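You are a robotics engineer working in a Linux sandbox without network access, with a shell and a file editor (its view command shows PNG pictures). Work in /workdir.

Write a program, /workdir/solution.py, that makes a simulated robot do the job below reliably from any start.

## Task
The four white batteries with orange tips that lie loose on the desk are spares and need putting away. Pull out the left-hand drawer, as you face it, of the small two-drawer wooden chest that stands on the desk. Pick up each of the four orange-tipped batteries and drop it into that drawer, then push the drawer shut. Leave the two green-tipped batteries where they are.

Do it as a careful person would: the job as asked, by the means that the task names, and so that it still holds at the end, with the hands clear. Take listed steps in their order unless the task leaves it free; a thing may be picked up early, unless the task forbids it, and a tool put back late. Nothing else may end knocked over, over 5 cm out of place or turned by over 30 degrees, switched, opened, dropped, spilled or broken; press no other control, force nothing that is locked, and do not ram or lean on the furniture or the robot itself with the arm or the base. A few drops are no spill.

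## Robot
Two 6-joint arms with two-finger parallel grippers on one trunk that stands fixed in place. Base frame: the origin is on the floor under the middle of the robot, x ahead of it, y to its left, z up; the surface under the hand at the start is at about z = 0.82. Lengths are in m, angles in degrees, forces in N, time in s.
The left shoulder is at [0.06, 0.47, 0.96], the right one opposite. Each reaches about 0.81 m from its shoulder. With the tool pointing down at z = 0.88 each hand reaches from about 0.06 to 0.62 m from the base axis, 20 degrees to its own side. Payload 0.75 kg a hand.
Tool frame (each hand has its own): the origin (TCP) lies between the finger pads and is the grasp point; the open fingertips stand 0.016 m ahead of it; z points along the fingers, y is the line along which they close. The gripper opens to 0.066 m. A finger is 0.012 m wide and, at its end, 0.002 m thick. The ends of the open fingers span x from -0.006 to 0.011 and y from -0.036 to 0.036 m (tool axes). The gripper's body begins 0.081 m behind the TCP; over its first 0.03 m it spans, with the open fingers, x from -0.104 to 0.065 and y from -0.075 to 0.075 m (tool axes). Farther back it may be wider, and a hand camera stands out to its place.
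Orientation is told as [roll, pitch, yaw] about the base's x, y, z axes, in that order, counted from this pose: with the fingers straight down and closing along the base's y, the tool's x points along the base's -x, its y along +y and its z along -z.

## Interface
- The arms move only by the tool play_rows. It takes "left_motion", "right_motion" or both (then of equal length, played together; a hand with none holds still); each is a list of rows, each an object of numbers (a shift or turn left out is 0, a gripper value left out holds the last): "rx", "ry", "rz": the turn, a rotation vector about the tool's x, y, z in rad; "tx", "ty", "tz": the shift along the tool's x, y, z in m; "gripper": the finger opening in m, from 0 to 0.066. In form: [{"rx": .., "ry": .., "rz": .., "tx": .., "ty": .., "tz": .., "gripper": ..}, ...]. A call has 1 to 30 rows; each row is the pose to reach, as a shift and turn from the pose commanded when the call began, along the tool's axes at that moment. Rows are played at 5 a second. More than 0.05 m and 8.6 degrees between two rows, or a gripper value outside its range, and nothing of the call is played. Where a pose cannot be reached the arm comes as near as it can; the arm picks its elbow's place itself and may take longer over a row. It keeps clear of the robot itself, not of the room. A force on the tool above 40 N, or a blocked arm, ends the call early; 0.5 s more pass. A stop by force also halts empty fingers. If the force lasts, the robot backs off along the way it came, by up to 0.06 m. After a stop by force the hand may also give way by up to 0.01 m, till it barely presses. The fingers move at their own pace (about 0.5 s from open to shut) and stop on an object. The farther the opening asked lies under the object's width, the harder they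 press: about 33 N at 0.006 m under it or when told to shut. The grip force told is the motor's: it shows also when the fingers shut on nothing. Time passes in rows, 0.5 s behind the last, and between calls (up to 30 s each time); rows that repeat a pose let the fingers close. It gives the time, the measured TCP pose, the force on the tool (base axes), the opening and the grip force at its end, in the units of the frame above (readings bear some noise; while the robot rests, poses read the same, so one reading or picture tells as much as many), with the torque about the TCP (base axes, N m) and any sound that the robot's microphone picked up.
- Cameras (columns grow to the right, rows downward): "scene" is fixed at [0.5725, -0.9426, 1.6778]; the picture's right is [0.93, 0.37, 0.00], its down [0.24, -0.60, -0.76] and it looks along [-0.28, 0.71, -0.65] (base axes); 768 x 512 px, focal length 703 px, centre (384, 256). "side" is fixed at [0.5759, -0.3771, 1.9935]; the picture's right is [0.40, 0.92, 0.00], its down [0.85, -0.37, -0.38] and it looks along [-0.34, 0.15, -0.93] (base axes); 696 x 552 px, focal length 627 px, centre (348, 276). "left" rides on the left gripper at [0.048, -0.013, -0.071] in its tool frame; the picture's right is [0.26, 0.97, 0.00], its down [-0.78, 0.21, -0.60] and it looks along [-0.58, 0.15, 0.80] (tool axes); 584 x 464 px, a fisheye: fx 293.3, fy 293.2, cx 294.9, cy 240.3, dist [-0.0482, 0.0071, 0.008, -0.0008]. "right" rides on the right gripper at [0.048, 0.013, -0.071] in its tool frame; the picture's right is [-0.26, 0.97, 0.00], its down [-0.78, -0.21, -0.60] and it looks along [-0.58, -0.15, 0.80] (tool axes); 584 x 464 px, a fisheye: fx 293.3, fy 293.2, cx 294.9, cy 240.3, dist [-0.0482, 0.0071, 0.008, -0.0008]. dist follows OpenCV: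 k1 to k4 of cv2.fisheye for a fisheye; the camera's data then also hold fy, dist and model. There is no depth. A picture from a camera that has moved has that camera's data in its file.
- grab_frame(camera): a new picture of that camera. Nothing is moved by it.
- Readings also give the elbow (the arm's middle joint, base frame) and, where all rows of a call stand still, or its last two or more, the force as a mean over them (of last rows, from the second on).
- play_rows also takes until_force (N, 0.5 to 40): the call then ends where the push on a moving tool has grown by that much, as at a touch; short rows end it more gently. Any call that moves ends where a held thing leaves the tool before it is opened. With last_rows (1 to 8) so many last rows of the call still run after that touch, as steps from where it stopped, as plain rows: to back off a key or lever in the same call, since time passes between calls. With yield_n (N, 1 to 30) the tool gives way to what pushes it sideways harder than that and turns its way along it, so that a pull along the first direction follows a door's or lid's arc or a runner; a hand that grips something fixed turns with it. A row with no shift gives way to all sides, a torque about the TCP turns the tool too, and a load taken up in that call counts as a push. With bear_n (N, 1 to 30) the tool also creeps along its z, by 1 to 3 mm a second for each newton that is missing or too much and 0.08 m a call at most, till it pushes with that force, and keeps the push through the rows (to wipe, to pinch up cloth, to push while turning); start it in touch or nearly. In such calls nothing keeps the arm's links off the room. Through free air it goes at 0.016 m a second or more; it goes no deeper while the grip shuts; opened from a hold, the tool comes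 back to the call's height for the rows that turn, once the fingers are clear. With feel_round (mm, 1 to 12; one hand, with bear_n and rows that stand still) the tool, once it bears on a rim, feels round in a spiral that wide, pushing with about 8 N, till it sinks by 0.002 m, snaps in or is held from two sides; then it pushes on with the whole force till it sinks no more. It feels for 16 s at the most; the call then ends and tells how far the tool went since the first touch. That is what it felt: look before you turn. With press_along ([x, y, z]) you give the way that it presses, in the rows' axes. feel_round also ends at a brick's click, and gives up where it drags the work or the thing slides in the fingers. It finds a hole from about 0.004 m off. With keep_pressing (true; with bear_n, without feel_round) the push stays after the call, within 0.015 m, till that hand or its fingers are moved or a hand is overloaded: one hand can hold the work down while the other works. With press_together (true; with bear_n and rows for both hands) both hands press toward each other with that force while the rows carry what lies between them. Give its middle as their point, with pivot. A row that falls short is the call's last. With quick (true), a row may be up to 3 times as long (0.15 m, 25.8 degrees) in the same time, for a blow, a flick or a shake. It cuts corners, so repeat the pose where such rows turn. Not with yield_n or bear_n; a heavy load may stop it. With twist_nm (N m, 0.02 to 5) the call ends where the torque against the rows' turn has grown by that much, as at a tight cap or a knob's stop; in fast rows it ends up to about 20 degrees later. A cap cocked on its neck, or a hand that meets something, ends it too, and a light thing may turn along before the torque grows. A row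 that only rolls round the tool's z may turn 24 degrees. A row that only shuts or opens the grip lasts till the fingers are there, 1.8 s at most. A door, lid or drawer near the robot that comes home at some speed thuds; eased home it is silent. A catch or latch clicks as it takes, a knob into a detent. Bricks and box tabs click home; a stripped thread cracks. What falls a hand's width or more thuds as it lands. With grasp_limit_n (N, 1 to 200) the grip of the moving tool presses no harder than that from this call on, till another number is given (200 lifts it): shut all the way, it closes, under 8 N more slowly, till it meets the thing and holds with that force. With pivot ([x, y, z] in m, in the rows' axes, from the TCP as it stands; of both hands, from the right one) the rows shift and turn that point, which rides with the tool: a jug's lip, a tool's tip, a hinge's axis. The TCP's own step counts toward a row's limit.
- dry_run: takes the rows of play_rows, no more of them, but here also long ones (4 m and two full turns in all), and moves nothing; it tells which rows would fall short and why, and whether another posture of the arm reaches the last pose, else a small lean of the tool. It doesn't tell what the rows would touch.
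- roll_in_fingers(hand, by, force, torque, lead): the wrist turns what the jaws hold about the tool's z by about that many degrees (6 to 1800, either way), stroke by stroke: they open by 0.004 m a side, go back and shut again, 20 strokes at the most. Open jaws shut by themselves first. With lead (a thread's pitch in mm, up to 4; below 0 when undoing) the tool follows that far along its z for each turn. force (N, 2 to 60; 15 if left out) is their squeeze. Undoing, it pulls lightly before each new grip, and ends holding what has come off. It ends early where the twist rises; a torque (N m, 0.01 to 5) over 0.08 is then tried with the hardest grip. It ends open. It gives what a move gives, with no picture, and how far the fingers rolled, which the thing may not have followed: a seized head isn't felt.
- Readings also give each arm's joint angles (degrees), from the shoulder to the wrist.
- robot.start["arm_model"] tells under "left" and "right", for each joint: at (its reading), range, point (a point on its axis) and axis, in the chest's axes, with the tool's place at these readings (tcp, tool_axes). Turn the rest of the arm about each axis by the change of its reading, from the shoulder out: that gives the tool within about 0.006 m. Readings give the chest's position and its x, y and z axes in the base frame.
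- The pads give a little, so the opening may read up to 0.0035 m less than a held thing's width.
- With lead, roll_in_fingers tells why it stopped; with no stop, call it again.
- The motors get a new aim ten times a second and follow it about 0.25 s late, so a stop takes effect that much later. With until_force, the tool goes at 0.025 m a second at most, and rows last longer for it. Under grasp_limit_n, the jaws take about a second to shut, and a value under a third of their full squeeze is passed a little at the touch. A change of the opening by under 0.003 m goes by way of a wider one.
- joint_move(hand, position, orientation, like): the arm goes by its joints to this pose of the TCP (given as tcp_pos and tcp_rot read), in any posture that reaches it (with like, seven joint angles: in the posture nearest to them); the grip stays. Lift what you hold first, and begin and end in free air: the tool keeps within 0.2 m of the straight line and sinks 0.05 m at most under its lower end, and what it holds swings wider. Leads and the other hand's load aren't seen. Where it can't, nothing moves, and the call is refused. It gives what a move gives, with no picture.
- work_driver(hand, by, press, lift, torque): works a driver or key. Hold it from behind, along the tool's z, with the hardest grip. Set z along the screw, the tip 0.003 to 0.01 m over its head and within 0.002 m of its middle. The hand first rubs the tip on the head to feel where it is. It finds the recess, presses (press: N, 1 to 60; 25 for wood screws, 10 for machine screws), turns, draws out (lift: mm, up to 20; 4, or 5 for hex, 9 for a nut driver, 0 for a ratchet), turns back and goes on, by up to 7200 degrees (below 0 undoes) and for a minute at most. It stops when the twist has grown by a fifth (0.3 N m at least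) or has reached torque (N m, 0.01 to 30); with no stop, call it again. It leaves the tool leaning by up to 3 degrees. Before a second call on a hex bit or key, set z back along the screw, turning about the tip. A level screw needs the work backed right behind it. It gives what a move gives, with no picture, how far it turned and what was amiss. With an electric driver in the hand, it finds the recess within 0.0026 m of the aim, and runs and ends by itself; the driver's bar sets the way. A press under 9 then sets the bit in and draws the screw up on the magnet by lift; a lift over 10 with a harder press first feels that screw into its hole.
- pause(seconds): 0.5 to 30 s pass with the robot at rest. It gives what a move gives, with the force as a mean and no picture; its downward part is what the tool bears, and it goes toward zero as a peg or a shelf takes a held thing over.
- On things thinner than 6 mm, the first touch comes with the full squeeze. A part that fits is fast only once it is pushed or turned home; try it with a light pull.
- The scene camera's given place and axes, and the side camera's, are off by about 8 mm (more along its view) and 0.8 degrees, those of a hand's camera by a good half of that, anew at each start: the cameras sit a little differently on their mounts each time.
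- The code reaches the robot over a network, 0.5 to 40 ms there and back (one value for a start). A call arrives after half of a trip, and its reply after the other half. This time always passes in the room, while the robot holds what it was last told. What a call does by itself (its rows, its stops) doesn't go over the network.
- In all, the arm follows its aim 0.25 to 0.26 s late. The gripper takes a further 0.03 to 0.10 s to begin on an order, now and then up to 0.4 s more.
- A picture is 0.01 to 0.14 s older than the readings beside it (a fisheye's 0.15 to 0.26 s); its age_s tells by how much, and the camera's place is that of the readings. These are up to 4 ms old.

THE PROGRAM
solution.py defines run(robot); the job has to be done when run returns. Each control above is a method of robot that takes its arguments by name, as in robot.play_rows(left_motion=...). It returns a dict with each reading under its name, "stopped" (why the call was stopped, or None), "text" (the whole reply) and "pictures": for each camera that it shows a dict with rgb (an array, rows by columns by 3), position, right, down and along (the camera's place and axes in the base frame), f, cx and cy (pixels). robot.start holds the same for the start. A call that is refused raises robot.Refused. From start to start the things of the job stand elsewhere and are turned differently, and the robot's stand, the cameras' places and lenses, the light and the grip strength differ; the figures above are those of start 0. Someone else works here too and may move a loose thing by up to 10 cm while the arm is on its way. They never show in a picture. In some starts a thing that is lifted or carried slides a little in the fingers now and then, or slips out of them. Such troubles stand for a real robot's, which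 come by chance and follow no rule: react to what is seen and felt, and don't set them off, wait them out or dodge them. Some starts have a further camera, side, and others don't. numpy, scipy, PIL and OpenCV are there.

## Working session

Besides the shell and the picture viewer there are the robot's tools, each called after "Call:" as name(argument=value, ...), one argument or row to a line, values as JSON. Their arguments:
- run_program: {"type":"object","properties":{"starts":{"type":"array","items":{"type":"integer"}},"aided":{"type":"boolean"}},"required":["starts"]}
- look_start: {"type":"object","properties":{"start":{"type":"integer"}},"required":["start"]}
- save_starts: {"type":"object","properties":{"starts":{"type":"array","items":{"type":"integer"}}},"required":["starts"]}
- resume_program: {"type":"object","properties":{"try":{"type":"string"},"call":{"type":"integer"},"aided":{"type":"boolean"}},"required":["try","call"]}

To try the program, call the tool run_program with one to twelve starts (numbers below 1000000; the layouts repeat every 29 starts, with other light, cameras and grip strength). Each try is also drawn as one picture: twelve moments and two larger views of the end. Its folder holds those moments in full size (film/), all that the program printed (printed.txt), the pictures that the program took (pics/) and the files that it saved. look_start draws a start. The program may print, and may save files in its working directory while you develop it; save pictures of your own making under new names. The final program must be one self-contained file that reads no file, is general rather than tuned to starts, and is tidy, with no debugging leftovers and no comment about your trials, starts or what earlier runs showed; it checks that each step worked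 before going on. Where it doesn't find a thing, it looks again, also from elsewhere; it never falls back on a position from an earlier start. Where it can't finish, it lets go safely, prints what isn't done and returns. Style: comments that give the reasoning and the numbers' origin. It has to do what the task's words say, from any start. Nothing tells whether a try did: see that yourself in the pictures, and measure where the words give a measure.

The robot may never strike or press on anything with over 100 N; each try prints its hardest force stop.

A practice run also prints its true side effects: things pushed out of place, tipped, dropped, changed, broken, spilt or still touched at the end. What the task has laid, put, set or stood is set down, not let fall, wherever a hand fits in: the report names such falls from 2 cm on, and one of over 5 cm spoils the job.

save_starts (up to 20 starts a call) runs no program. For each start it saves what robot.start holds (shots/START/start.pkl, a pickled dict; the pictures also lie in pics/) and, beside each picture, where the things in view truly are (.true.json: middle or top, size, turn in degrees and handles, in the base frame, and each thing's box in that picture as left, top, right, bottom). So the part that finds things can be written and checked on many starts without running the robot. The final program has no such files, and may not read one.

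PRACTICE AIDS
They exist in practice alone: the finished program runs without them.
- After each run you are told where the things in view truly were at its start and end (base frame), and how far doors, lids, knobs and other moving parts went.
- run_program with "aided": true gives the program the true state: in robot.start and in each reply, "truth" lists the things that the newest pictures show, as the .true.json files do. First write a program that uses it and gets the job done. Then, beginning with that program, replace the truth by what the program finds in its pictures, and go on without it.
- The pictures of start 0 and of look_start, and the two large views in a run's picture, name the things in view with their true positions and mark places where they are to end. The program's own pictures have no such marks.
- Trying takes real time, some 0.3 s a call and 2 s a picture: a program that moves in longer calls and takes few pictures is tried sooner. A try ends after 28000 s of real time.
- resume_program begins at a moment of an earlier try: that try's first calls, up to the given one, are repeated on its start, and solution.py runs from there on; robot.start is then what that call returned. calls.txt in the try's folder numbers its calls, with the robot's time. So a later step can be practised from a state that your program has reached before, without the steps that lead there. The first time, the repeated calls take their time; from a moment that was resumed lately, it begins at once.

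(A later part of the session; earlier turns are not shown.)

View /workdir/inside.png

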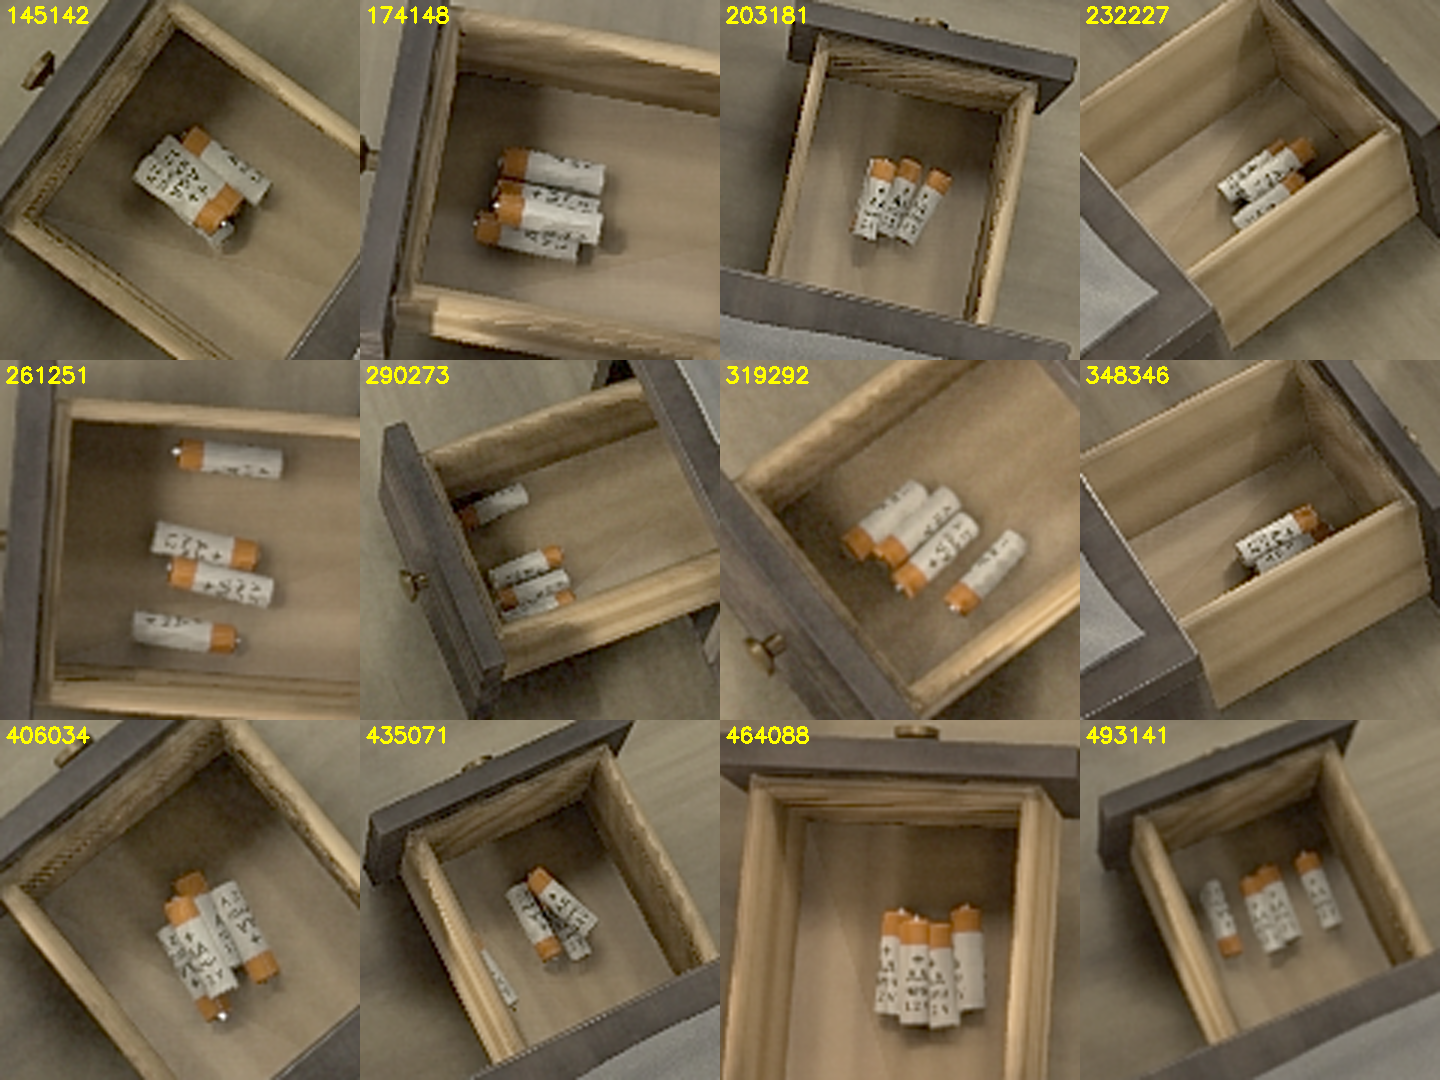

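View /workdir/ends.png

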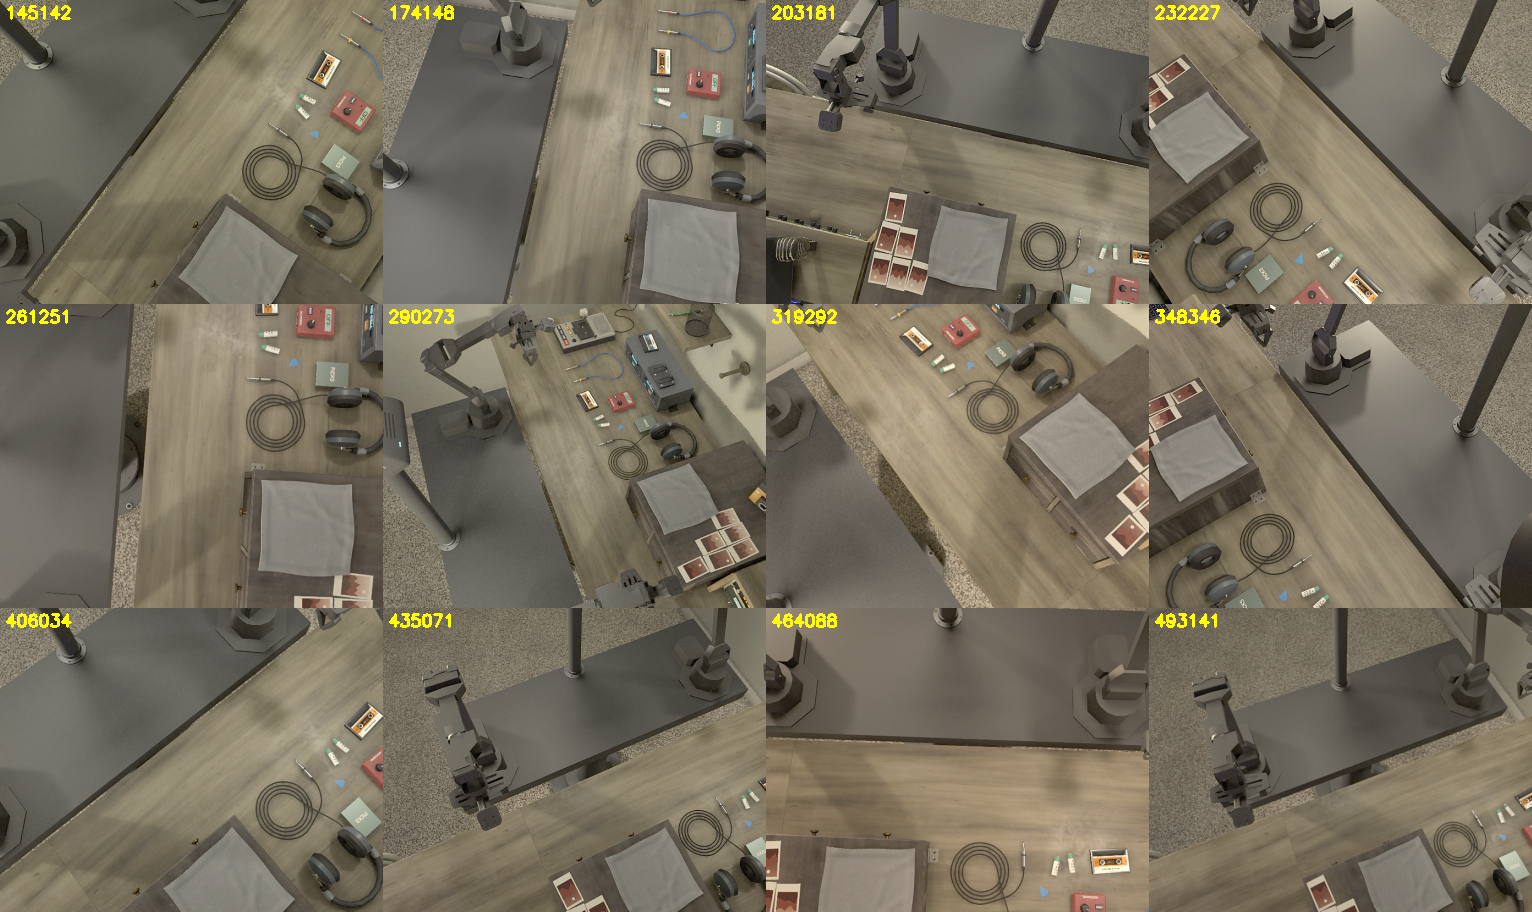

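Call:
run_program(
  starts=[522160,551178,580220,609241,638267,667298],
)

```text
start 522160: the program ran to its end; ended at 385 s after 206 calls; force stops 0; side effects: none; picture: runs/027_start522160/film.png
truly, at the start (base frame, m): battery drawer middle [0.638, -0.123, 0.887], slid to 0.0 (shut 0.0, open 0.165); orange-tipped rechargeable cell middle [0.354, 0.036, 0.827], turned 21.0 degrees; orange-tipped rechargeable cell middle [0.453, 0.237, 0.827], turned -37.0 degrees; orange-tipped rechargeable cell middle [0.404, -0.002, 0.827], turned 170.0 degrees; orange-tipped rechargeable cell middle [0.353, 0.343, 0.827], turned -142.0 degrees; instant print middle [0.575, -0.378, 0.981], turned -86.0 degrees; headphone plug middle [0.55, 0.232, 0.826], turned -90.0 degrees
truly, at the end (base frame, m): battery drawer middle [0.638, -0.123, 0.887], slid to -0.0 (shut 0.0, open 0.165); orange-tipped rechargeable cell middle [0.599, -0.122, 0.871], turned -87.0 degrees; instant print middle [0.575, -0.378, 0.981], turned -86.0 degrees; orange cassette middle [0.545, 0.46, 0.825], turned -85.0 degrees; instant print middle [0.665, -0.38, 0.981], turned -92.0 degrees; green-tipped rechargeable cell middle [0.554, 0.358, 0.827], turned -82.0 degrees; yellow lead plug middle [0.568, 0.58, 0.826], turned -90.0 degrees; instant print middle [0.668, -0.322, 0.981], turned -88.0 degrees; green-tipped rechargeable cell middle [0.563, 0.318, 0.827], turned -102.0 degrees; red lead plug middle [0.558, 0.66, 0.826], turned -90.0 degrees
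truly, parts that move: battery drawer slides from 0 (shut) to 165 (open) mm: 0 at the start, 0 to 160.7 on the way, -0 at the end; adapter drawer slides from 0 (shut) to 165 (open) mm: 0 at the start, 0 to 0 on the way, 0 at the end; tempo knob turns from 0 (shut) to 270 (open) degrees: 68 at the start, 68 to 68 on the way, 68 at the end; metronome start key slides from 0 (shut) to 2 (open) mm: -0 at the start, -0 to -0 on the way, -0 at the end

start 551178: the program ran to its end; ended at 358 s after 196 calls; force stops 0; side effects: none; picture: runs/027_start551178/film.png
truly, at the start (base frame, m): battery drawer middle [0.588, -0.123, 0.887], slid to 0.0 (shut 0.0, open 0.165); orange-tipped rechargeable cell middle [0.272, 0.113, 0.827], turned 136.0 degrees; orange-tipped rechargeable cell middle [0.354, 0.228, 0.827], turned -131.0 degrees; orange-tipped rechargeable cell middle [0.332, 0.105, 0.827], turned 55.0 degrees; orange-tipped rechargeable cell middle [0.22, 0.259, 0.827], turned 110.0 degrees; instant print middle [0.525, -0.378, 0.981], turned -86.0 degrees; instant print middle [0.615, -0.38, 0.981], turned -92.0 degrees; headphone plug middle [0.5, 0.232, 0.826], turned -90.0 degrees; instant print middle [0.618, -0.322, 0.981], turned -88.0 degrees; green-tipped rechargeable cell middle [0.513, 0.318, 0.827], turned -102.0 degrees; headphone cord middle [0.546, 0.127, 0.823]; microphone head middle [0.686, -0.585, 1.114], turned to 0.0 degrees (shut 0.0, open 45.0); green-tipped rechargeable cell middle [0.504, 0.358, 0.827], turned -82.0 degrees; ribbed chrome microphone middle [0.686, -0.586, 1.019], turned -78.0 degrees; adapter drawer middle [0.588, -0.308, 0.887], slid to 0.0 (shut 0.0, open 0.165); guitar pick middle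 [0.578, 0.284, 0.821], turned -60.0 degrees
truly, at the end (base frame, m): battery drawer middle [0.588, -0.123, 0.887], slid to -0.0 (shut 0.0, open 0.165); orange-tipped rechargeable cell middle [0.548, -0.137, 0.876], turned -93.0 degrees; instant print middle [0.525, -0.378, 0.981], turned -86.0 degrees; orange cassette middle [0.495, 0.46, 0.825], turned -85.0 degrees; instant print middle [0.615, -0.38, 0.981], turned -92.0 degrees; green-tipped rechargeable cell middle [0.504, 0.358, 0.827], turned -82.0 degrees; yellow lead plug middle [0.518, 0.58, 0.826], turned -90.0 degrees; instant print middle [0.618, -0.322, 0.981], turned -88.0 degrees; green-tipped rechargeable cell middle [0.513, 0.318, 0.827], turned -102.0 degrees; red lead plug middle [0.508, 0.66, 0.826], turned -90.0 degrees; adapter drawer middle [0.588, -0.308, 0.887], slid to 0.0 (shut 0.0, open 0.165); microphone head middle [0.686, -0.585, 1.114], turned to 0.0 degrees (shut 0.0, open 45.0); metronome start key middle [0.61, 0.421, 0.847], slid to -0.0 (shut 0.0, open 0.002); ribbed chrome microphone middle [0.686, -0.586, 1.019], turned -78.0 degrees; tempo knob middle [0.614, 0.384, 0.853], turned to 68.0 degrees (shut 0.0, open 270.0); headphone plug middle [0.5, 0.232, 0.826], turned -90.0 degrees
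truly, parts that move: battery drawer slides from 0 (shut) to 165 (open) mm: 0 at the start, 0 to 161.7 on the way, -0 at the end; microphone head turns from 0 (shut) to 45 (open) degrees: 0 at the start, 0 to 0 on the way, 0 at the end; adapter drawer slides from 0 (shut) to 165 (open) mm: 0 at the start, 0 to 0 on the way, 0 at the end; metronome start key slides from 0 (shut) to 2 (open) mm: -0 at the start, -0 to -0 on the way, -0 at the end; tempo knob turns from 0 (shut) to 270 (open) degrees: 68 at the start, 68 to 68 on the way, 68 at the end

start 580220: the program ran to its end; ended at 353 s after 193 calls; force stops 0; side effects: none; picture: runs/027_start580220/film.png
truly, at the start (base frame, m): battery drawer middle [0.588, -0.123, 0.887], slid to 0.0 (shut 0.0, open 0.165); orange-tipped rechargeable cell middle [0.285, 0.121, 0.827], turned 27.0 degrees; orange-tipped rechargeable cell middle [0.441, 0.277, 0.827], turned 64.0 degrees; orange-tipped rechargeable cell middle [0.383, 0.149, 0.827], turned 102.0 degrees; orange-tipped rechargeable cell middle [0.272, 0.176, 0.827], turned -98.0 degrees; headphone plug middle [0.5, 0.232, 0.826], turned -90.0 degrees; instant print middle [0.525, -0.378, 0.981], turned -86.0 degrees; green-tipped rechargeable cell middle [0.513, 0.318, 0.827], turned -102.0 degrees; green-tipped rechargeable cell middle [0.504, 0.358, 0.827], turned -82.0 degrees; microphone head middle [0.686, -0.585, 1.114], turned to 0.0 degrees (shut 0.0, open 45.0); headphone cord middle [0.546, 0.127, 0.823]; ribbed chrome microphone middle [0.686, -0.586, 1.019], turned -78.0 degrees; guitar pick middle [0.578, 0.284, 0.821], turned -60.0 degrees; bass knob middle [0.639, -0.633, 0.876], turned to 135.0 degrees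 (shut 0.0, open 270.0); instant print middle [0.615, -0.38, 0.981], turned -92.0 degrees; input trim knob middle [0.638, -0.796, 0.934], turned to 135.0 degrees (shut 0.0, open 270.0)
truly, at the end (base frame, m): battery drawer middle [0.588, -0.123, 0.887], slid to -0.0 (shut 0.0, open 0.165); orange-tipped rechargeable cell middle [0.546, -0.131, 0.863], turned -103.0 degrees; instant print middle [0.525, -0.378, 0.981], turned -86.0 degrees; orange cassette middle [0.495, 0.46, 0.825], turned -85.0 degrees; instant print middle [0.615, -0.38, 0.981], turned -92.0 degrees; green-tipped rechargeable cell middle [0.504, 0.358, 0.827], turned -82.0 degrees; yellow lead plug middle [0.518, 0.58, 0.826], turned -90.0 degrees; instant print middle [0.618, -0.322, 0.981], turned -88.0 degrees; green-tipped rechargeable cell middle [0.513, 0.318, 0.827], turned -102.0 degrees; red lead plug middle [0.508, 0.66, 0.826], turned -90.0 degrees; adapter drawer middle [0.588, -0.308, 0.887], slid to 0.0 (shut 0.0, open 0.165); microphone head middle [0.686, -0.585, 1.114], turned to 0.0 degrees (shut 0.0, open 45.0); ribbed chrome microphone middle [0.686, -0.586, 1.019], turned -78.0 degrees; metronome start key middle [0.61, 0.421, 0.847], slid to -0.0 (shut 0.0, open 0.002); tempo knob middle [0.614, 0.384, 0.853], turned to 68.0 degrees (shut 0.0, open 270.0); headphone plug middle [0.5, 0.232, 0.826], turned -90.0 degrees
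truly, parts that move: battery drawer slides from 0 (shut) to 165 (open) mm: 0 at the start, 0 to 165 on the way, -0 at the end; microphone head turns from 0 (shut) to 45 (open) degrees: 0 at the start, 0 to 0 on the way, 0 at the end; bass knob turns from 0 (shut) to 270 (open) degrees: 135 at the start, 135 to 135 on the way, 135 at the end; input trim knob turns from 0 (shut) to 270 (open) degrees: 135 at the start, 135 to 135 on the way, 135 at the end; metronome start key slides from 0 (shut) to 2 (open) mm: -0 at the start, -0 to -0 on the way, -0 at the end; tempo knob turns from 0 (shut) to 270 (open) degrees: 68 at the start, 68 to 68 on the way, 68 at the end; adapter drawer slides from 0 (shut) to 165 (open) mm: 0 at the start, 0 to 0 on the way, 0 at the end

start 609241: the program ran to its end; ended at 305 s after 165 calls; force stops 0; side effects: none; picture: runs/027_start609241/film.png
truly, at the start (base frame, m): battery drawer middle [0.588, -0.173, 0.887], slid to 0.0 (shut 0.0, open 0.165); orange-tipped rechargeable cell middle [0.241, 0.046, 0.827], turned -166.0 degrees; orange-tipped rechargeable cell middle [0.331, 0.162, 0.827], turned 33.0 degrees; orange-tipped rechargeable cell middle [0.415, 0.041, 0.827], turned 101.0 degrees; orange-tipped rechargeable cell middle [0.238, 0.173, 0.827], turned -88.0 degrees; instant print middle [0.525, -0.428, 0.981], turned -86.0 degrees; headphone plug middle [0.5, 0.182, 0.826], turned -90.0 degrees; headphone cord middle [0.546, 0.077, 0.823]; green-tipped rechargeable cell middle [0.513, 0.268, 0.827], turned -102.0 degrees; microphone head middle [0.686, -0.636, 1.114], turned to 0.0 degrees (shut 0.0, open 45.0); green-tipped rechargeable cell middle [0.504, 0.308, 0.827], turned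 -82.0 degrees
truly, at the end (base frame, m): battery drawer middle [0.588, -0.173, 0.887], slid to -0.0 (shut 0.0, open 0.165); orange-tipped rechargeable cell middle [0.542, -0.17, 0.87], turned -85.0 degrees; instant print middle [0.525, -0.428, 0.981], turned -86.0 degrees; instant print middle [0.615, -0.43, 0.981], turned -92.0 degrees; orange cassette middle [0.495, 0.41, 0.825], turned -85.0 degrees; yellow lead plug middle [0.518, 0.53, 0.826], turned -90.0 degrees; instant print middle [0.618, -0.372, 0.981], turned -88.0 degrees; red lead plug middle [0.508, 0.61, 0.826], turned -90.0 degrees; green-tipped rechargeable cell middle [0.504, 0.308, 0.827], turned -82.0 degrees; adapter drawer middle [0.588, -0.358, 0.887], slid to 0.0 (shut 0.0, open 0.165); tape record key middle [0.513, 0.729, 0.868], slid to -0.0 (shut 0.0, open 0.002); green-tipped rechargeable cell middle [0.513, 0.268, 0.827], turned -102.0 degrees; metronome start key middle [0.61, 0.371, 0.847], slid to -0.0 (shut 0.0, open 0.002); microphone head middle [0.686, -0.636, 1.114], turned to 0.0 degrees (shut 0.0, open 45.0); microfibre cloth middle [0.592, -0.192, 0.984], its own corners [[0.484, -0.09, 0.984], [0.489, -0.295, 0.984], [0.695, -0.29, 0.985], [0.69, -0.086, 0.985]], 100% lying open; tape volume knob middle [0.552, 0.728, 0.871], turned to 135.0 degrees (shut 0.0, open 270.0)
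truly, parts that move: battery drawer slides from 0 (shut) to 165 (open) mm: 0 at the start, 0 to 163.1 on the way, -0 at the end; microphone head turns from 0 (shut) to 45 (open) degrees: 0 at the start, 0 to 0 on the way, 0 at the end; tape record key slides from 0 (shut) to 2 (open) mm: -0 at the start, -0 to -0 on the way, -0 at the end; metronome start key slides from 0 (shut) to 2 (open) mm: -0 at the start, -0 to -0 on the way, -0 at the end; tape volume knob turns from 0 (shut) to 270 (open) degrees: 135 at the start, 135 to 135 on the way, 135 at the end; tempo knob turns from 0 (shut) to 270 (open) degrees: 68 at the start, 68 to 68 on the way, 68 at the end; adapter drawer slides from 0 (shut) to 165 (open) mm: 0 at the start, 0 to 0 on the way, 0 at the end

start 638267: the program ran to its end; ended at 307 s after 166 calls; force stops 0; side effects: none; picture: runs/027_start638267/film.png
truly, at the start (base frame, m): battery drawer middle [0.588, -0.173, 0.887], slid to 0.0 (shut 0.0, open 0.165); orange-tipped rechargeable cell middle [0.258, -0.026, 0.827], turned 76.0 degrees; orange-tipped rechargeable cell middle [0.282, 0.246, 0.827], turned 13.0 degrees; orange-tipped rechargeable cell middle [0.425, -0.015, 0.827], turned 151.0 degrees; orange-tipped rechargeable cell middle [0.221, 0.123, 0.827], turned 99.0 degrees; instant print middle [0.525, -0.428, 0.981], turned -86.0 degrees; headphone plug middle [0.5, 0.182, 0.826], turned -90.0 degrees; headphone cord middle [0.546, 0.077, 0.823]; microphone head middle [0.686, -0.636, 1.114], turned to 0.0 degrees (shut 0.0, open 45.0); green-tipped rechargeable cell middle [0.513, 0.268, 0.827], turned -102.0 degrees; microfibre cloth middle [0.592, -0.192, 0.984], its own corners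 [[0.484, -0.09, 0.984], [0.489, -0.295, 0.984], [0.695, -0.29, 0.985], [0.69, -0.086, 0.985]], 100% lying open; input two button middle [0.645, -0.662, 0.939], slid to -0.0 (shut 0.0, open 0.002); input three button middle [0.645, -0.681, 0.939], slid to -0.0 (shut 0.0, open 0.002); input one button middle [0.645, -0.643, 0.939], slid to -0.0 (shut 0.0, open 0.002)
truly, at the end (base frame, m): battery drawer middle [0.588, -0.173, 0.887], slid to -0.0 (shut 0.0, open 0.165); orange-tipped rechargeable cell middle [0.535, -0.175, 0.873], turned -95.0 degrees; instant print middle [0.525, -0.428, 0.981], turned -86.0 degrees; instant print middle [0.615, -0.43, 0.981], turned -92.0 degrees; orange cassette middle [0.495, 0.41, 0.825], turned -85.0 degrees; instant print middle [0.618, -0.372, 0.981], turned -88.0 degrees; yellow lead plug middle [0.518, 0.53, 0.826], turned -90.0 degrees; red lead plug middle [0.508, 0.61, 0.826], turned -90.0 degrees; adapter drawer middle [0.588, -0.358, 0.887], slid to 0.0 (shut 0.0, open 0.165); green-tipped rechargeable cell middle [0.504, 0.308, 0.827], turned -82.0 degrees; interface power button middle [0.645, -0.532, 0.928], slid to -0.0 (shut 0.0, open 0.002); tape record key middle [0.513, 0.729, 0.868], slid to -0.0 (shut 0.0, open 0.002); green-tipped rechargeable cell middle [0.513, 0.268, 0.827], turned -102.0 degrees; microphone head middle [0.686, -0.636, 1.114], turned to 0.0 degrees (shut 0.0, open 45.0); microfibre cloth middle [0.592, -0.192, 0.984], its own corners [[0.484, -0.09, 0.984], [0.489, -0.295, 0.984], [0.695, -0.29, 0.985], [0.69, -0.086, 0.985]], 100% lying open; input one button middle [0.645, -0.643, 0.939], slid to -0.0 (shut 0.0, open 0.002)
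truly, parts that move: battery drawer slides from 0 (shut) to 165 (open) mm: 0 at the start, 0 to 164.2 on the way, -0 at the end; microphone head turns from 0 (shut) to 45 (open) degrees: 0 at the start, 0 to 0 on the way, 0 at the end; input two button slides from 0 (shut) to 2 (open) mm: -0 at the start, -0 to -0 on the way, -0 at the end; input three button slides from 0 (shut) to 2 (open) mm: -0 at the start, -0 to -0 on the way, -0 at the end; input one button slides from 0 (shut) to 2 (open) mm: -0 at the start, -0 to -0 on the way, -0 at the end; metronome start key slides from 0 (shut) to 2 (open) mm: -0 at the start, -0 to -0 on the way, -0 at the end; tempo knob turns from 0 (shut) to 270 (open) degrees: 68 at the start, 68 to 68 on the way, 68 at the end; adapter drawer slides from 0 (shut) to 165 (open) mm: 0 at the start, 0 to 0 on the way, 0 at the end

start 667298: the program ran to its end; ended at 307 s after 169 calls; force stops 0; side effects: none; picture: runs/027_start667298/film.png
truly, at the start (base frame, m): battery drawer middle [0.588, -0.173, 0.887], slid to 0.0 (shut 0.0, open 0.165); orange-tipped rechargeable cell middle [0.245, 0.075, 0.827], turned -84.0 degrees; orange-tipped rechargeable cell middle [0.298, 0.234, 0.827], turned -166.0 degrees; orange-tipped rechargeable cell middle [0.389, -0.012, 0.827], turned 86.0 degrees; orange-tipped rechargeable cell middle [0.32, 0.111, 0.827], turned 131.0 degrees; headphone plug middle [0.5, 0.182, 0.826], turned -90.0 degrees; instant print middle [0.525, -0.428, 0.981], turned -86.0 degrees; headphone cord middle [0.546, 0.077, 0.823]; green-tipped rechargeable cell middle [0.513, 0.268, 0.827], turned -102.0 degrees; microphone head middle [0.686, -0.635, 1.114], turned to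 0.0 degrees (shut 0.0, open 45.0); green-tipped rechargeable cell middle [0.504, 0.308, 0.827], turned -82.0 degrees
truly, at the end (base frame, m): battery drawer middle [0.588, -0.173, 0.887], slid to -0.0 (shut 0.0, open 0.165); orange-tipped rechargeable cell middle [0.537, -0.184, 0.863], turned -86.0 degrees; instant print middle [0.525, -0.428, 0.981], turned -86.0 degrees; instant print middle [0.615, -0.43, 0.981], turned -92.0 degrees; orange cassette middle [0.495, 0.41, 0.825], turned -85.0 degrees; instant print middle [0.618, -0.372, 0.981], turned -88.0 degrees; yellow lead plug middle [0.518, 0.53, 0.826], turned -90.0 degrees; red lead plug middle [0.508, 0.61, 0.826], turned -90.0 degrees; adapter drawer middle [0.588, -0.358, 0.887], slid to 0.0 (shut 0.0, open 0.165); green-tipped rechargeable cell middle [0.504, 0.308, 0.827], turned -82.0 degrees; interface power button middle [0.645, -0.532, 0.928], slid to -0.0 (shut 0.0, open 0.002); tape record key middle [0.513, 0.729, 0.868], slid to -0.0 (shut 0.0, open 0.002); green-tipped rechargeable cell middle [0.513, 0.268, 0.827], turned -102.0 degrees; microphone head middle [0.686, -0.635, 1.114], turned to 0.0 degrees (shut 0.0, open 45.0); microfibre cloth middle [0.592, -0.192, 0.984], its own corners [[0.484, -0.09, 0.984], [0.489, -0.294, 0.984], [0.695, -0.29, 0.985], [0.69, -0.086, 0.985]], 100% lying open; metronome start key middle [0.61, 0.371, 0.847], slid to -0.0 (shut 0.0, open 0.002)
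truly, parts that move: battery drawer slides from 0 (shut) to 165 (open) mm: 0 at the start, 0 to 163.9 on the way, -0 at the end; microphone head turns from 0 (shut) to 45 (open) degrees: 0 at the start, 0 to 0 on the way, 0 at the end; metronome start key slides from 0 (shut) to 2 (open) mm: -0 at the start, -0 to -0 on the way, -0 at the end; tempo knob turns from 0 (shut) to 270 (open) degrees: 68 at the start, 68 to 68 on the way, 68 at the end; tape stop key slides from 0 (shut) to 2 (open) mm: -0 at the start, -0 to -0 on the way, -0 at the end; adapter drawer slides from 0 (shut) to 165 (open) mm: 0 at the start, 0 to 0 on the way, 0 at the end; interface power button slides from 0 (shut) to 2 (open) mm: -0 at the start, -0 to -0 on the way, -0 at the end; tape record key slides from 0 (shut) to 2 (open) mm: -0 at the start, -0 to -0 on the way, -0 at the end
```

Call:
run_program(
  starts=[696329,725359,754391,783422,812457,841487,870521],
)

```text
start 696329: the program ran to its end; ended at 300 s after 165 calls; force stops 0; side effects: none; picture: runs/028_start696329/film.png
truly, at the start (base frame, m): battery drawer middle [0.588, -0.173, 0.887], slid to 0.0 (shut 0.0, open 0.165); orange-tipped rechargeable cell middle [0.24, -0.007, 0.827], turned 96.0 degrees; orange-tipped rechargeable cell middle [0.379, 0.045, 0.827], turned 30.0 degrees; orange-tipped rechargeable cell middle [0.351, -0.012, 0.827], turned 118.0 degrees; orange-tipped rechargeable cell middle [0.238, 0.183, 0.827], turned 83.0 degrees; microfibre cloth middle [0.592, -0.192, 0.984], its own corners [[0.484, -0.09, 0.984], [0.489, -0.295, 0.984], [0.695, -0.29, 0.985], [0.69, -0.086, 0.985]], 100% lying open; instant print middle [0.525, -0.428, 0.981], turned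 -86.0 degrees; headphone plug middle [0.5, 0.182, 0.826], turned -90.0 degrees; instant print middle [0.618, -0.372, 0.981], turned -88.0 degrees; headphone cord middle [0.546, 0.077, 0.823]; adapter drawer middle [0.588, -0.358, 0.887], slid to 0.0 (shut 0.0, open 0.165); instant print middle [0.615, -0.43, 0.981], turned -92.0 degrees; green-tipped rechargeable cell middle [0.513, 0.268, 0.827], turned -102.0 degrees
truly, at the end (base frame, m): battery drawer middle [0.588, -0.173, 0.887], slid to -0.0 (shut 0.0, open 0.165); orange-tipped rechargeable cell middle [0.548, -0.182, 0.871], turned -87.0 degrees; instant print middle [0.525, -0.428, 0.981], turned -86.0 degrees; instant print middle [0.615, -0.43, 0.981], turned -92.0 degrees; orange cassette middle [0.495, 0.41, 0.825], turned -85.0 degrees; instant print middle [0.618, -0.372, 0.981], turned -88.0 degrees; adapter drawer middle [0.588, -0.358, 0.887], slid to 0.0 (shut 0.0, open 0.165); green-tipped rechargeable cell middle [0.504, 0.308, 0.827], turned -82.0 degrees; green-tipped rechargeable cell middle [0.513, 0.268, 0.827], turned -102.0 degrees; microphone head middle [0.686, -0.636, 1.114], turned to 0.0 degrees (shut 0.0, open 45.0); microfibre cloth middle [0.592, -0.192, 0.984], its own corners [[0.484, -0.09, 0.984], [0.489, -0.295, 0.984], [0.695, -0.29, 0.985], [0.69, -0.086, 0.985]], 100% lying open; ribbed chrome microphone middle [0.686, -0.636, 1.019], turned -78.0 degrees; instant print middle [0.705, -0.428, 0.981], turned -87.0 degrees
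truly, parts that move: battery drawer slides from 0 (shut) to 165 (open) mm: 0 at the start, 0 to 165 on the way, -0 at the end; adapter drawer slides from 0 (shut) to 165 (open) mm: 0 at the start, 0 to 0 on the way, 0 at the end; tape record key slides from 0 (shut) to 2 (open) mm: -0 at the start, -0 to -0 on the way, -0 at the end; metronome start key slides from 0 (shut) to 2 (open) mm: -0 at the start, -0 to -0 on the way, -0 at the end; tempo knob turns from 0 (shut) to 270 (open) degrees: 68 at the start, 68 to 68 on the way, 68 at the end; tape stop key slides from 0 (shut) to 2 (open) mm: -0 at the start, -0 to -0 on the way, -0 at the end; microphone head turns from 0 (shut) to 45 (open) degrees: 0 at the start, 0 to 0 on the way, 0 at the end

start 725359: the program ran to its end; ended at 311 s after 172 calls; force stops 0; side effects: none; picture: runs/028_start725359/film.png
truly, at the start (base frame, m): battery drawer middle [0.588, -0.173, 0.887], slid to 0.0 (shut 0.0, open 0.165); orange-tipped rechargeable cell middle [0.245, 0.007, 0.827], turned -90.0 degrees; orange-tipped rechargeable cell middle [0.354, 0.242, 0.827], turned 126.0 degrees; orange-tipped rechargeable cell middle [0.406, -0.021, 0.827], turned -180.0 degrees; orange-tipped rechargeable cell middle [0.342, 0.032, 0.827], turned -100.0 degrees; headphone plug middle [0.5, 0.182, 0.826], turned -90.0 degrees; instant print middle [0.525, -0.428, 0.981], turned -86.0 degrees; headphone cord middle [0.546, 0.077, 0.823]; green-tipped rechargeable cell middle [0.513, 0.268, 0.827], turned -102.0 degrees; microfibre cloth middle [0.592, -0.192, 0.984], its own corners [[0.484, -0.09, 0.984], [0.489, -0.295, 0.984], [0.695, -0.29, 0.985], [0.69, -0.086, 0.985]], 100% lying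 open; green-tipped rechargeable cell middle [0.504, 0.308, 0.827], turned -82.0 degrees; microphone head middle [0.686, -0.636, 1.114], turned to 0.0 degrees (shut 0.0, open 45.0)
truly, at the end (base frame, m): battery drawer middle [0.588, -0.173, 0.887], slid to -0.0 (shut 0.0, open 0.165); orange-tipped rechargeable cell middle [0.543, -0.185, 0.863], turned -92.0 degrees; instant print middle [0.525, -0.428, 0.981], turned -86.0 degrees; instant print middle [0.615, -0.43, 0.981], turned -92.0 degrees; orange cassette middle [0.495, 0.41, 0.825], turned -85.0 degrees; instant print middle [0.618, -0.372, 0.981], turned -88.0 degrees; yellow lead plug middle [0.518, 0.53, 0.826], turned -90.0 degrees; red lead plug middle [0.508, 0.61, 0.826], turned -90.0 degrees; adapter drawer middle [0.588, -0.358, 0.887], slid to 0.0 (shut 0.0, open 0.165); green-tipped rechargeable cell middle [0.504, 0.308, 0.827], turned -82.0 degrees; interface power button middle [0.645, -0.532, 0.928], slid to -0.0 (shut 0.0, open 0.002); green-tipped rechargeable cell middle [0.513, 0.268, 0.827], turned -102.0 degrees; tape record key middle [0.513, 0.729, 0.868], slid to -0.0 (shut 0.0, open 0.002); microphone head middle [0.686, -0.636, 1.114], turned to 0.0 degrees (shut 0.0, open 45.0); microfibre cloth middle [0.592, -0.192, 0.984], its own corners [[0.484, -0.09, 0.984], [0.489, -0.295, 0.984], [0.695, -0.29, 0.985], [0.69, -0.086, 0.985]], 100% lying open; input one button middle [0.645, -0.643, 0.939], slid to -0.0 (shut 0.0, open 0.002)
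truly, parts that move: battery drawer slides from 0 (shut) to 165 (open) mm: 0 at the start, 0 to 163.6 on the way, -0 at the end; microphone head turns from 0 (shut) to 45 (open) degrees: 0 at the start, 0 to 0 on the way, 0 at the end; tape record key slides from 0 (shut) to 2 (open) mm: -0 at the start, -0 to -0 on the way, -0 at the end; metronome start key slides from 0 (shut) to 2 (open) mm: -0 at the start, -0 to -0 on the way, -0 at the end; tempo knob turns from 0 (shut) to 270 (open) degrees: 68 at the start, 68 to 68 on the way, 68 at the end; tape stop key slides from 0 (shut) to 2 (open) mm: -0 at the start, -0 to -0 on the way, -0 at the end; adapter drawer slides from 0 (shut) to 165 (open) mm: 0 at the start, 0 to 0 on the way, 0 at the end; interface power button slides from 0 (shut) to 2 (open) mm: -0 at the start, -0 to -0 on the way, -0 at the end

start 754391: the program ran to its end; ended at 327 s after 175 calls; force stops 0; side effects: none; picture: runs/028_start754391/film.png
truly, at the start (base frame, m): battery drawer middle [0.588, -0.173, 0.887], slid to 0.0 (shut 0.0, open 0.165); orange-tipped rechargeable cell middle [0.421, 0.052, 0.827], turned -57.0 degrees; orange-tipped rechargeable cell middle [0.274, 0.102, 0.827], turned -43.0 degrees; orange-tipped rechargeable cell middle [0.32, -0.043, 0.827], turned -134.0 degrees; orange-tipped rechargeable cell middle [0.22, 0.28, 0.827], turned -4.0 degrees; instant print middle [0.525, -0.428, 0.981], turned -86.0 degrees; headphone plug middle [0.5, 0.182, 0.826], turned -90.0 degrees; headphone cord middle [0.546, 0.077, 0.823]; green-tipped rechargeable cell middle [0.513, 0.268, 0.827], turned -102.0 degrees; microphone head middle [0.686, -0.636, 1.114], turned to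 0.0 degrees (shut 0.0, open 45.0); green-tipped rechargeable cell middle [0.504, 0.308, 0.827], turned -82.0 degrees
truly, at the end (base frame, m): battery drawer middle [0.588, -0.173, 0.887], slid to -0.0 (shut 0.0, open 0.165); orange-tipped rechargeable cell middle [0.543, -0.217, 0.863], turned 95.0 degrees; instant print middle [0.525, -0.428, 0.981], turned -86.0 degrees; instant print middle [0.615, -0.43, 0.981], turned -92.0 degrees; orange cassette middle [0.495, 0.41, 0.825], turned -85.0 degrees; instant print middle [0.618, -0.372, 0.981], turned -88.0 degrees; yellow lead plug middle [0.518, 0.53, 0.826], turned -90.0 degrees; red lead plug middle [0.508, 0.61, 0.826], turned -90.0 degrees; adapter drawer middle [0.588, -0.358, 0.887], slid to 0.0 (shut 0.0, open 0.165); green-tipped rechargeable cell middle [0.504, 0.308, 0.827], turned -82.0 degrees; green-tipped rechargeable cell middle [0.513, 0.268, 0.827], turned -102.0 degrees; microphone head middle [0.686, -0.636, 1.114], turned to 0.0 degrees (shut 0.0, open 45.0); microfibre cloth middle [0.592, -0.192, 0.984], its own corners [[0.484, -0.09, 0.984], [0.489, -0.295, 0.984], [0.695, -0.29, 0.985], [0.69, -0.086, 0.985]], 100% lying open; metronome start key middle [0.61, 0.371, 0.847], slid to -0.0 (shut 0.0, open 0.002); instant print middle [0.705, -0.428, 0.981], turned -87.0 degrees
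truly, parts that move: battery drawer slides from 0 (shut) to 165 (open) mm: 0 at the start, 0 to 165 on the way, -0 at the end; microphone head turns from 0 (shut) to 45 (open) degrees: 0 at the start, 0 to 0 on the way, 0 at the end; metronome start key slides from 0 (shut) to 2 (open) mm: -0 at the start, -0 to -0 on the way, -0 at the end; tape stop key slides from 0 (shut) to 2 (open) mm: -0 at the start, -0 to -0 on the way, -0 at the end; tempo knob turns from 0 (shut) to 270 (open) degrees: 68 at the start, 68 to 68 on the way, 68 at the end; adapter drawer slides from 0 (shut) to 165 (open) mm: 0 at the start, 0 to 0 on the way, 0 at the end; tape record key slides from 0 (shut) to 2 (open) mm: -0 at the start, -0 to -0 on the way, -0 at the end; tape volume knob turns from 0 (shut) to 270 (open) degrees: 135 at the start, 135 to 135 on the way, 135 at the end

start 783422: the program ran to its end; ended at 347 s after 197 calls; force stops 0; side effects: none; picture: runs/028_start783422/film.png
truly, at the start (base frame, m): battery drawer middle [0.588, -0.173, 0.887], slid to 0.0 (shut 0.0, open 0.165); orange-tipped rechargeable cell middle [0.262, -0.053, 0.827], turned 167.0 degrees; orange-tipped rechargeable cell middle [0.411, 0.208, 0.827], turned -69.0 degrees; orange-tipped rechargeable cell middle [0.343, -0.04, 0.827], turned 89.0 degrees; orange-tipped rechargeable cell middle [0.292, 0.094, 0.827], turned -145.0 degrees; microfibre cloth middle [0.592, -0.192, 0.984], its own corners [[0.484, -0.09, 0.984], [0.489, -0.295, 0.984], [0.695, -0.29, 0.985], [0.69, -0.086, 0.985]], 100% lying open; instant print middle [0.525, -0.428, 0.981], turned -86.0 degrees; instant print middle [0.618, -0.372, 0.981], turned -88.0 degrees; headphone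 plug middle [0.5, 0.182, 0.826], turned -90.0 degrees; adapter drawer middle [0.588, -0.358, 0.887], slid to 0.0 (shut 0.0, open 0.165); headphone cord middle [0.546, 0.077, 0.823]; instant print middle [0.615, -0.43, 0.981], turned -92.0 degrees; green-tipped rechargeable cell middle [0.513, 0.268, 0.827], turned -102.0 degrees; green-tipped rechargeable cell middle [0.504, 0.308, 0.827], turned -82.0 degrees
truly, at the end (base frame, m): battery drawer middle [0.588, -0.173, 0.887], slid to -0.0 (shut 0.0, open 0.165); orange-tipped rechargeable cell middle [0.56, -0.183, 0.876], turned -90.0 degrees; instant print middle [0.525, -0.428, 0.981], turned -86.0 degrees; instant print middle [0.615, -0.43, 0.981], turned -92.0 degrees; orange cassette middle [0.495, 0.41, 0.825], turned -85.0 degrees; instant print middle [0.618, -0.372, 0.981], turned -88.0 degrees; yellow lead plug middle [0.518, 0.53, 0.826], turned -90.0 degrees; red lead plug middle [0.508, 0.61, 0.826], turned -90.0 degrees; adapter drawer middle [0.588, -0.358, 0.887], slid to 0.0 (shut 0.0, open 0.165); green-tipped rechargeable cell middle [0.504, 0.308, 0.827], turned -82.0 degrees; tape record key middle [0.513, 0.729, 0.868], slid to -0.0 (shut 0.0, open 0.002); green-tipped rechargeable cell middle [0.513, 0.268, 0.827], turned -102.0 degrees; metronome start key middle [0.61, 0.371, 0.847], slid to -0.0 (shut 0.0, open 0.002); microfibre cloth middle [0.592, -0.192, 0.984], its own corners [[0.484, -0.09, 0.984], [0.489, -0.295, 0.984], [0.695, -0.29, 0.985], [0.69, -0.086, 0.985]], 100% lying open; microphone head middle [0.686, -0.636, 1.114], turned to 0.0 degrees (shut 0.0, open 45.0); tape volume knob middle [0.552, 0.728, 0.871], turned to 135.0 degrees (shut 0.0, open 270.0)
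truly, parts that move: battery drawer slides from 0 (shut) to 165 (open) mm: 0 at the start, 0 to 165 on the way, -0 at the end; adapter drawer slides from 0 (shut) to 165 (open) mm: 0 at the start, 0 to 0 on the way, 0 at the end; tape record key slides from 0 (shut) to 2 (open) mm: -0 at the start, -0 to -0 on the way, -0 at the end; metronome start key slides from 0 (shut) to 2 (open) mm: -0 at the start, -0 to -0 on the way, -0 at the end; tempo knob turns from 0 (shut) to 270 (open) degrees: 68 at the start, 68 to 68 on the way, 68 at the end; tape volume knob turns from 0 (shut) to 270 (open) degrees: 135 at the start, 135 to 135 on the way, 135 at the end; tape stop key slides from 0 (shut) to 2 (open) mm: -0 at the start, -0 to -0 on the way, -0 at the end; microphone head turns from 0 (shut) to 45 (open) degrees: 0 at the start, 0 to 0 on the way, 0 at the end

start 812457: the program ran to its end; ended at 265 s after 153 calls; force stops 0; side effects: none; picture: runs/028_start812457/film.png
truly, at the start (base frame, m): battery drawer middle [0.588, -0.173, 0.887], slid to 0.0 (shut 0.0, open 0.165); orange-tipped rechargeable cell middle [0.21, 0.138, 0.827], turned 21.0 degrees; orange-tipped rechargeable cell middle [0.391, 0.025, 0.827], turned -29.0 degrees; orange-tipped rechargeable cell middle [0.264, 0.048, 0.827], turned -145.0 degrees; orange-tipped rechargeable cell middle [0.373, 0.195, 0.827], turned -4.0 degrees; instant print middle [0.525, -0.428, 0.981], turned -86.0 degrees; headphone plug middle [0.5, 0.182, 0.826], turned -90.0 degrees; headphone cord middle [0.546, 0.077, 0.823]; microfibre cloth middle [0.592, -0.192, 0.984], its own corners [[0.484, -0.09, 0.984], [0.489, -0.295, 0.984], [0.695, -0.29, 0.985], [0.69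, -0.086, 0.985]], 100% lying open; green-tipped rechargeable cell middle [0.513, 0.268, 0.827], turned -102.0 degrees; microphone head middle [0.686, -0.636, 1.114], turned to 0.0 degrees (shut 0.0, open 45.0)
truly, at the end (base frame, m): battery drawer middle [0.588, -0.173, 0.887], slid to -0.0 (shut 0.0, open 0.165); orange-tipped rechargeable cell middle [0.532, -0.17, 0.873], turned -87.0 degrees; instant print middle [0.525, -0.428, 0.981], turned -86.0 degrees; instant print middle [0.615, -0.43, 0.981], turned -92.0 degrees; orange cassette middle [0.495, 0.41, 0.825], turned -85.0 degrees; yellow lead plug middle [0.518, 0.53, 0.826], turned -90.0 degrees; instant print middle [0.618, -0.372, 0.981], turned -88.0 degrees; red lead plug middle [0.508, 0.61, 0.826], turned -90.0 degrees; green-tipped rechargeable cell middle [0.504, 0.308, 0.827], turned -82.0 degrees; adapter drawer middle [0.588, -0.358, 0.887], slid to 0.0 (shut 0.0, open 0.165); tape record key middle [0.513, 0.729, 0.868], slid to -0.0 (shut 0.0, open 0.002); green-tipped rechargeable cell middle [0.513, 0.268, 0.827], turned -102.0 degrees; microphone head middle [0.686, -0.636, 1.114], turned to 0.0 degrees (shut 0.0, open 45.0); metronome start key middle [0.61, 0.371, 0.847], slid to -0.0 (shut 0.0, open 0.002); tape volume knob middle [0.552, 0.728, 0.871], turned to 135.0 degrees (shut 0.0, open 270.0); tape stop key middle [0.513, 0.763, 0.868], slid to -0.0 (shut 0.0, open 0.002)
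truly, parts that move: battery drawer slides from 0 (shut) to 165 (open) mm: 0 at the start, 0 to 164.6 on the way, -0 at the end; microphone head turns from 0 (shut) to 45 (open) degrees: 0 at the start, 0 to 0 on the way, 0 at the end; tape record key slides from 0 (shut) to 2 (open) mm: -0 at the start, -0 to -0 on the way, -0 at the end; metronome start key slides from 0 (shut) to 2 (open) mm: -0 at the start, -0 to -0 on the way, -0 at the end; tape volume knob turns from 0 (shut) to 270 (open) degrees: 135 at the start, 135 to 135 on the way, 135 at the end; tempo knob turns from 0 (shut) to 270 (open) degrees: 68 at the start, 68 to 68 on the way, 68 at the end; adapter drawer slides from 0 (shut) to 165 (open) mm: 0 at the start, 0 to 0 on the way, 0 at the end; tape stop key slides from 0 (shut) to 2 (open) mm: -0 at the start, -0 to -0 on the way, -0 at the end

start 841487: the program ran to its end; ended at 299 s after 169 calls; force stops 0; side effects: none; picture: runs/028_start841487/film.png
truly, at the start (base frame, m): battery drawer middle [0.588, -0.173, 0.887], slid to 0.0 (shut 0.0, open 0.165); orange-tipped rechargeable cell middle [0.285, 0.006, 0.827], turned 178.0 degrees; orange-tipped rechargeable cell middle [0.333, 0.098, 0.827], turned -93.0 degrees; orange-tipped rechargeable cell middle [0.391, -0.021, 0.827], turned -156.0 degrees; orange-tipped rechargeable cell middle [0.229, 0.149, 0.827], turned -21.0 degrees; microfibre cloth middle [0.592, -0.192, 0.984], its own corners [[0.484, -0.09, 0.984], [0.489, -0.294, 0.984], [0.695, -0.29, 0.985], [0.69, -0.086, 0.985]], 100% lying open; instant print middle [0.525, -0.428, 0.981], turned -86.0 degrees; instant print middle [0.618, -0.372, 0.981], turned -88.0 degrees;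 headphone plug middle [0.5, 0.182, 0.826], turned -90.0 degrees; headphone cord middle [0.546, 0.077, 0.823]; adapter drawer middle [0.588, -0.358, 0.887], slid to 0.0 (shut 0.0, open 0.165); instant print middle [0.615, -0.43, 0.981], turned -92.0 degrees; green-tipped rechargeable cell middle [0.513, 0.268, 0.827], turned -102.0 degrees
truly, at the end (base frame, m): battery drawer middle [0.588, -0.173, 0.887], slid to -0.0 (shut 0.0, open 0.165); orange-tipped rechargeable cell middle [0.567, -0.186, 0.873], turned -140.0 degrees; instant print middle [0.525, -0.428, 0.981], turned -86.0 degrees; instant print middle [0.615, -0.43, 0.981], turned -92.0 degrees; orange cassette middle [0.495, 0.41, 0.825], turned -85.0 degrees; instant print middle [0.618, -0.372, 0.981], turned -88.0 degrees; adapter drawer middle [0.588, -0.358, 0.887], slid to 0.0 (shut 0.0, open 0.165); green-tipped rechargeable cell middle [0.504, 0.308, 0.827], turned -82.0 degrees; green-tipped rechargeable cell middle [0.513, 0.268, 0.827], turned -102.0 degrees; microphone head middle [0.686, -0.635, 1.114], turned to 0.0 degrees (shut 0.0, open 45.0); microfibre cloth middle [0.592, -0.192, 0.984], its own corners [[0.484, -0.09, 0.984], [0.489, -0.294, 0.984], [0.695, -0.29, 0.985], [0.69, -0.086, 0.985]], 100% lying open; metronome start key middle [0.61, 0.371, 0.847], slid to -0.0 (shut 0.0, open 0.002)
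truly, parts that move: battery drawer slides from 0 (shut) to 165 (open) mm: 0 at the start, 0 to 165 on the way, -0 at the end; adapter drawer slides from 0 (shut) to 165 (open) mm: 0 at the start, 0 to 0 on the way, 0 at the end; metronome start key slides from 0 (shut) to 2 (open) mm: -0 at the start, -0 to -0 on the way, -0 at the end; tempo knob turns from 0 (shut) to 270 (open) degrees: 68 at the start, 68 to 68 on the way, 68 at the end; microphone head turns from 0 (shut) to 45 (open) degrees: 0 at the start, 0 to 0 on the way, 0 at the end; tape record key slides from 0 (shut) to 2 (open) mm: -0 at the start, -0 to -0 on the way, -0 at the end

start 870521: the program ran to its end; ended at 325 s after 179 calls; force stops 0; side effects: none; picture: runs/028_start870521/film.png
truly, at the start (base frame, m): battery drawer middle [0.588, -0.173, 0.887], slid to 0.0 (shut 0.0, open 0.165); orange-tipped rechargeable cell middle [0.35, 0.074, 0.827], turned -32.0 degrees; orange-tipped rechargeable cell middle [0.349, 0.226, 0.827], turned 19.0 degrees; orange-tipped rechargeable cell middle [0.38, 0.007, 0.827], turned -35.0 degrees; orange-tipped rechargeable cell middle [0.288, 0.268, 0.827], turned -114.0 degrees; instant print middle [0.525, -0.428, 0.981], turned -86.0 degrees; headphone plug middle [0.5, 0.182, 0.826], turned -90.0 degrees; microphone head middle [0.686, -0.635, 1.114], turned to 0.0 degrees (shut 0.0, open 45.0); ribbed chrome microphone middle [0.686, -0.636, 1.019], turned -78.0 degrees; green-tipped rechargeable cell middle [0.513, 0.268, 0.827], turned -102.0 degrees; instant print middle [0.615, -0.43, 0.981], turned -92.0 degrees
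truly, at the end (base frame, m): battery drawer middle [0.588, -0.173, 0.887], slid to -0.0 (shut 0.0, open 0.165); orange-tipped rechargeable cell middle [0.552, -0.188, 0.876], turned -92.0 degrees; instant print middle [0.525, -0.428, 0.981], turned -86.0 degrees; instant print middle [0.615, -0.43, 0.981], turned -92.0 degrees; orange cassette middle [0.495, 0.41, 0.825], turned -85.0 degrees; instant print middle [0.618, -0.372, 0.981], turned -88.0 degrees; yellow lead plug middle [0.518, 0.53, 0.826], turned -90.0 degrees; adapter drawer middle [0.588, -0.358, 0.887], slid to 0.0 (shut 0.0, open 0.165); green-tipped rechargeable cell middle [0.504, 0.308, 0.827], turned -82.0 degrees; green-tipped rechargeable cell middle [0.513, 0.268, 0.827], turned -102.0 degrees; microfibre cloth middle [0.592, -0.192, 0.984], its own corners [[0.484, -0.09, 0.984], [0.489, -0.294, 0.984], [0.695, -0.29, 0.985], [0.69, -0.086, 0.985]], 100% lying open; microphone head middle [0.686, -0.635, 1.114], turned to 0.0 degrees (shut 0.0, open 45.0); metronome start key middle [0.61, 0.371, 0.847], slid to -0.0 (shut 0.0, open 0.002)
truly, parts that move: battery drawer slides from 0 (shut) to 165 (open) mm: 0 at the start, 0 to 165 on the way, -0 at the end; microphone head turns from 0 (shut) to 45 (open) degrees: 0 at the start, 0 to 0 on the way, 0 at the end; metronome start key slides from 0 (shut) to 2 (open) mm: -0 at the start, -0 to -0 on the way, -0 at the end; tempo knob turns from 0 (shut) to 270 (open) degrees: 68 at the start, 68 to 68 on the way, 68 at the end; adapter drawer slides from 0 (shut) to 165 (open) mm: 0 at the start, 0 to 0 on the way, 0 at the end; tape record key slides from 0 (shut) to 2 (open) mm: -0 at the start, -0 to -0 on the way, -0 at the end
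```

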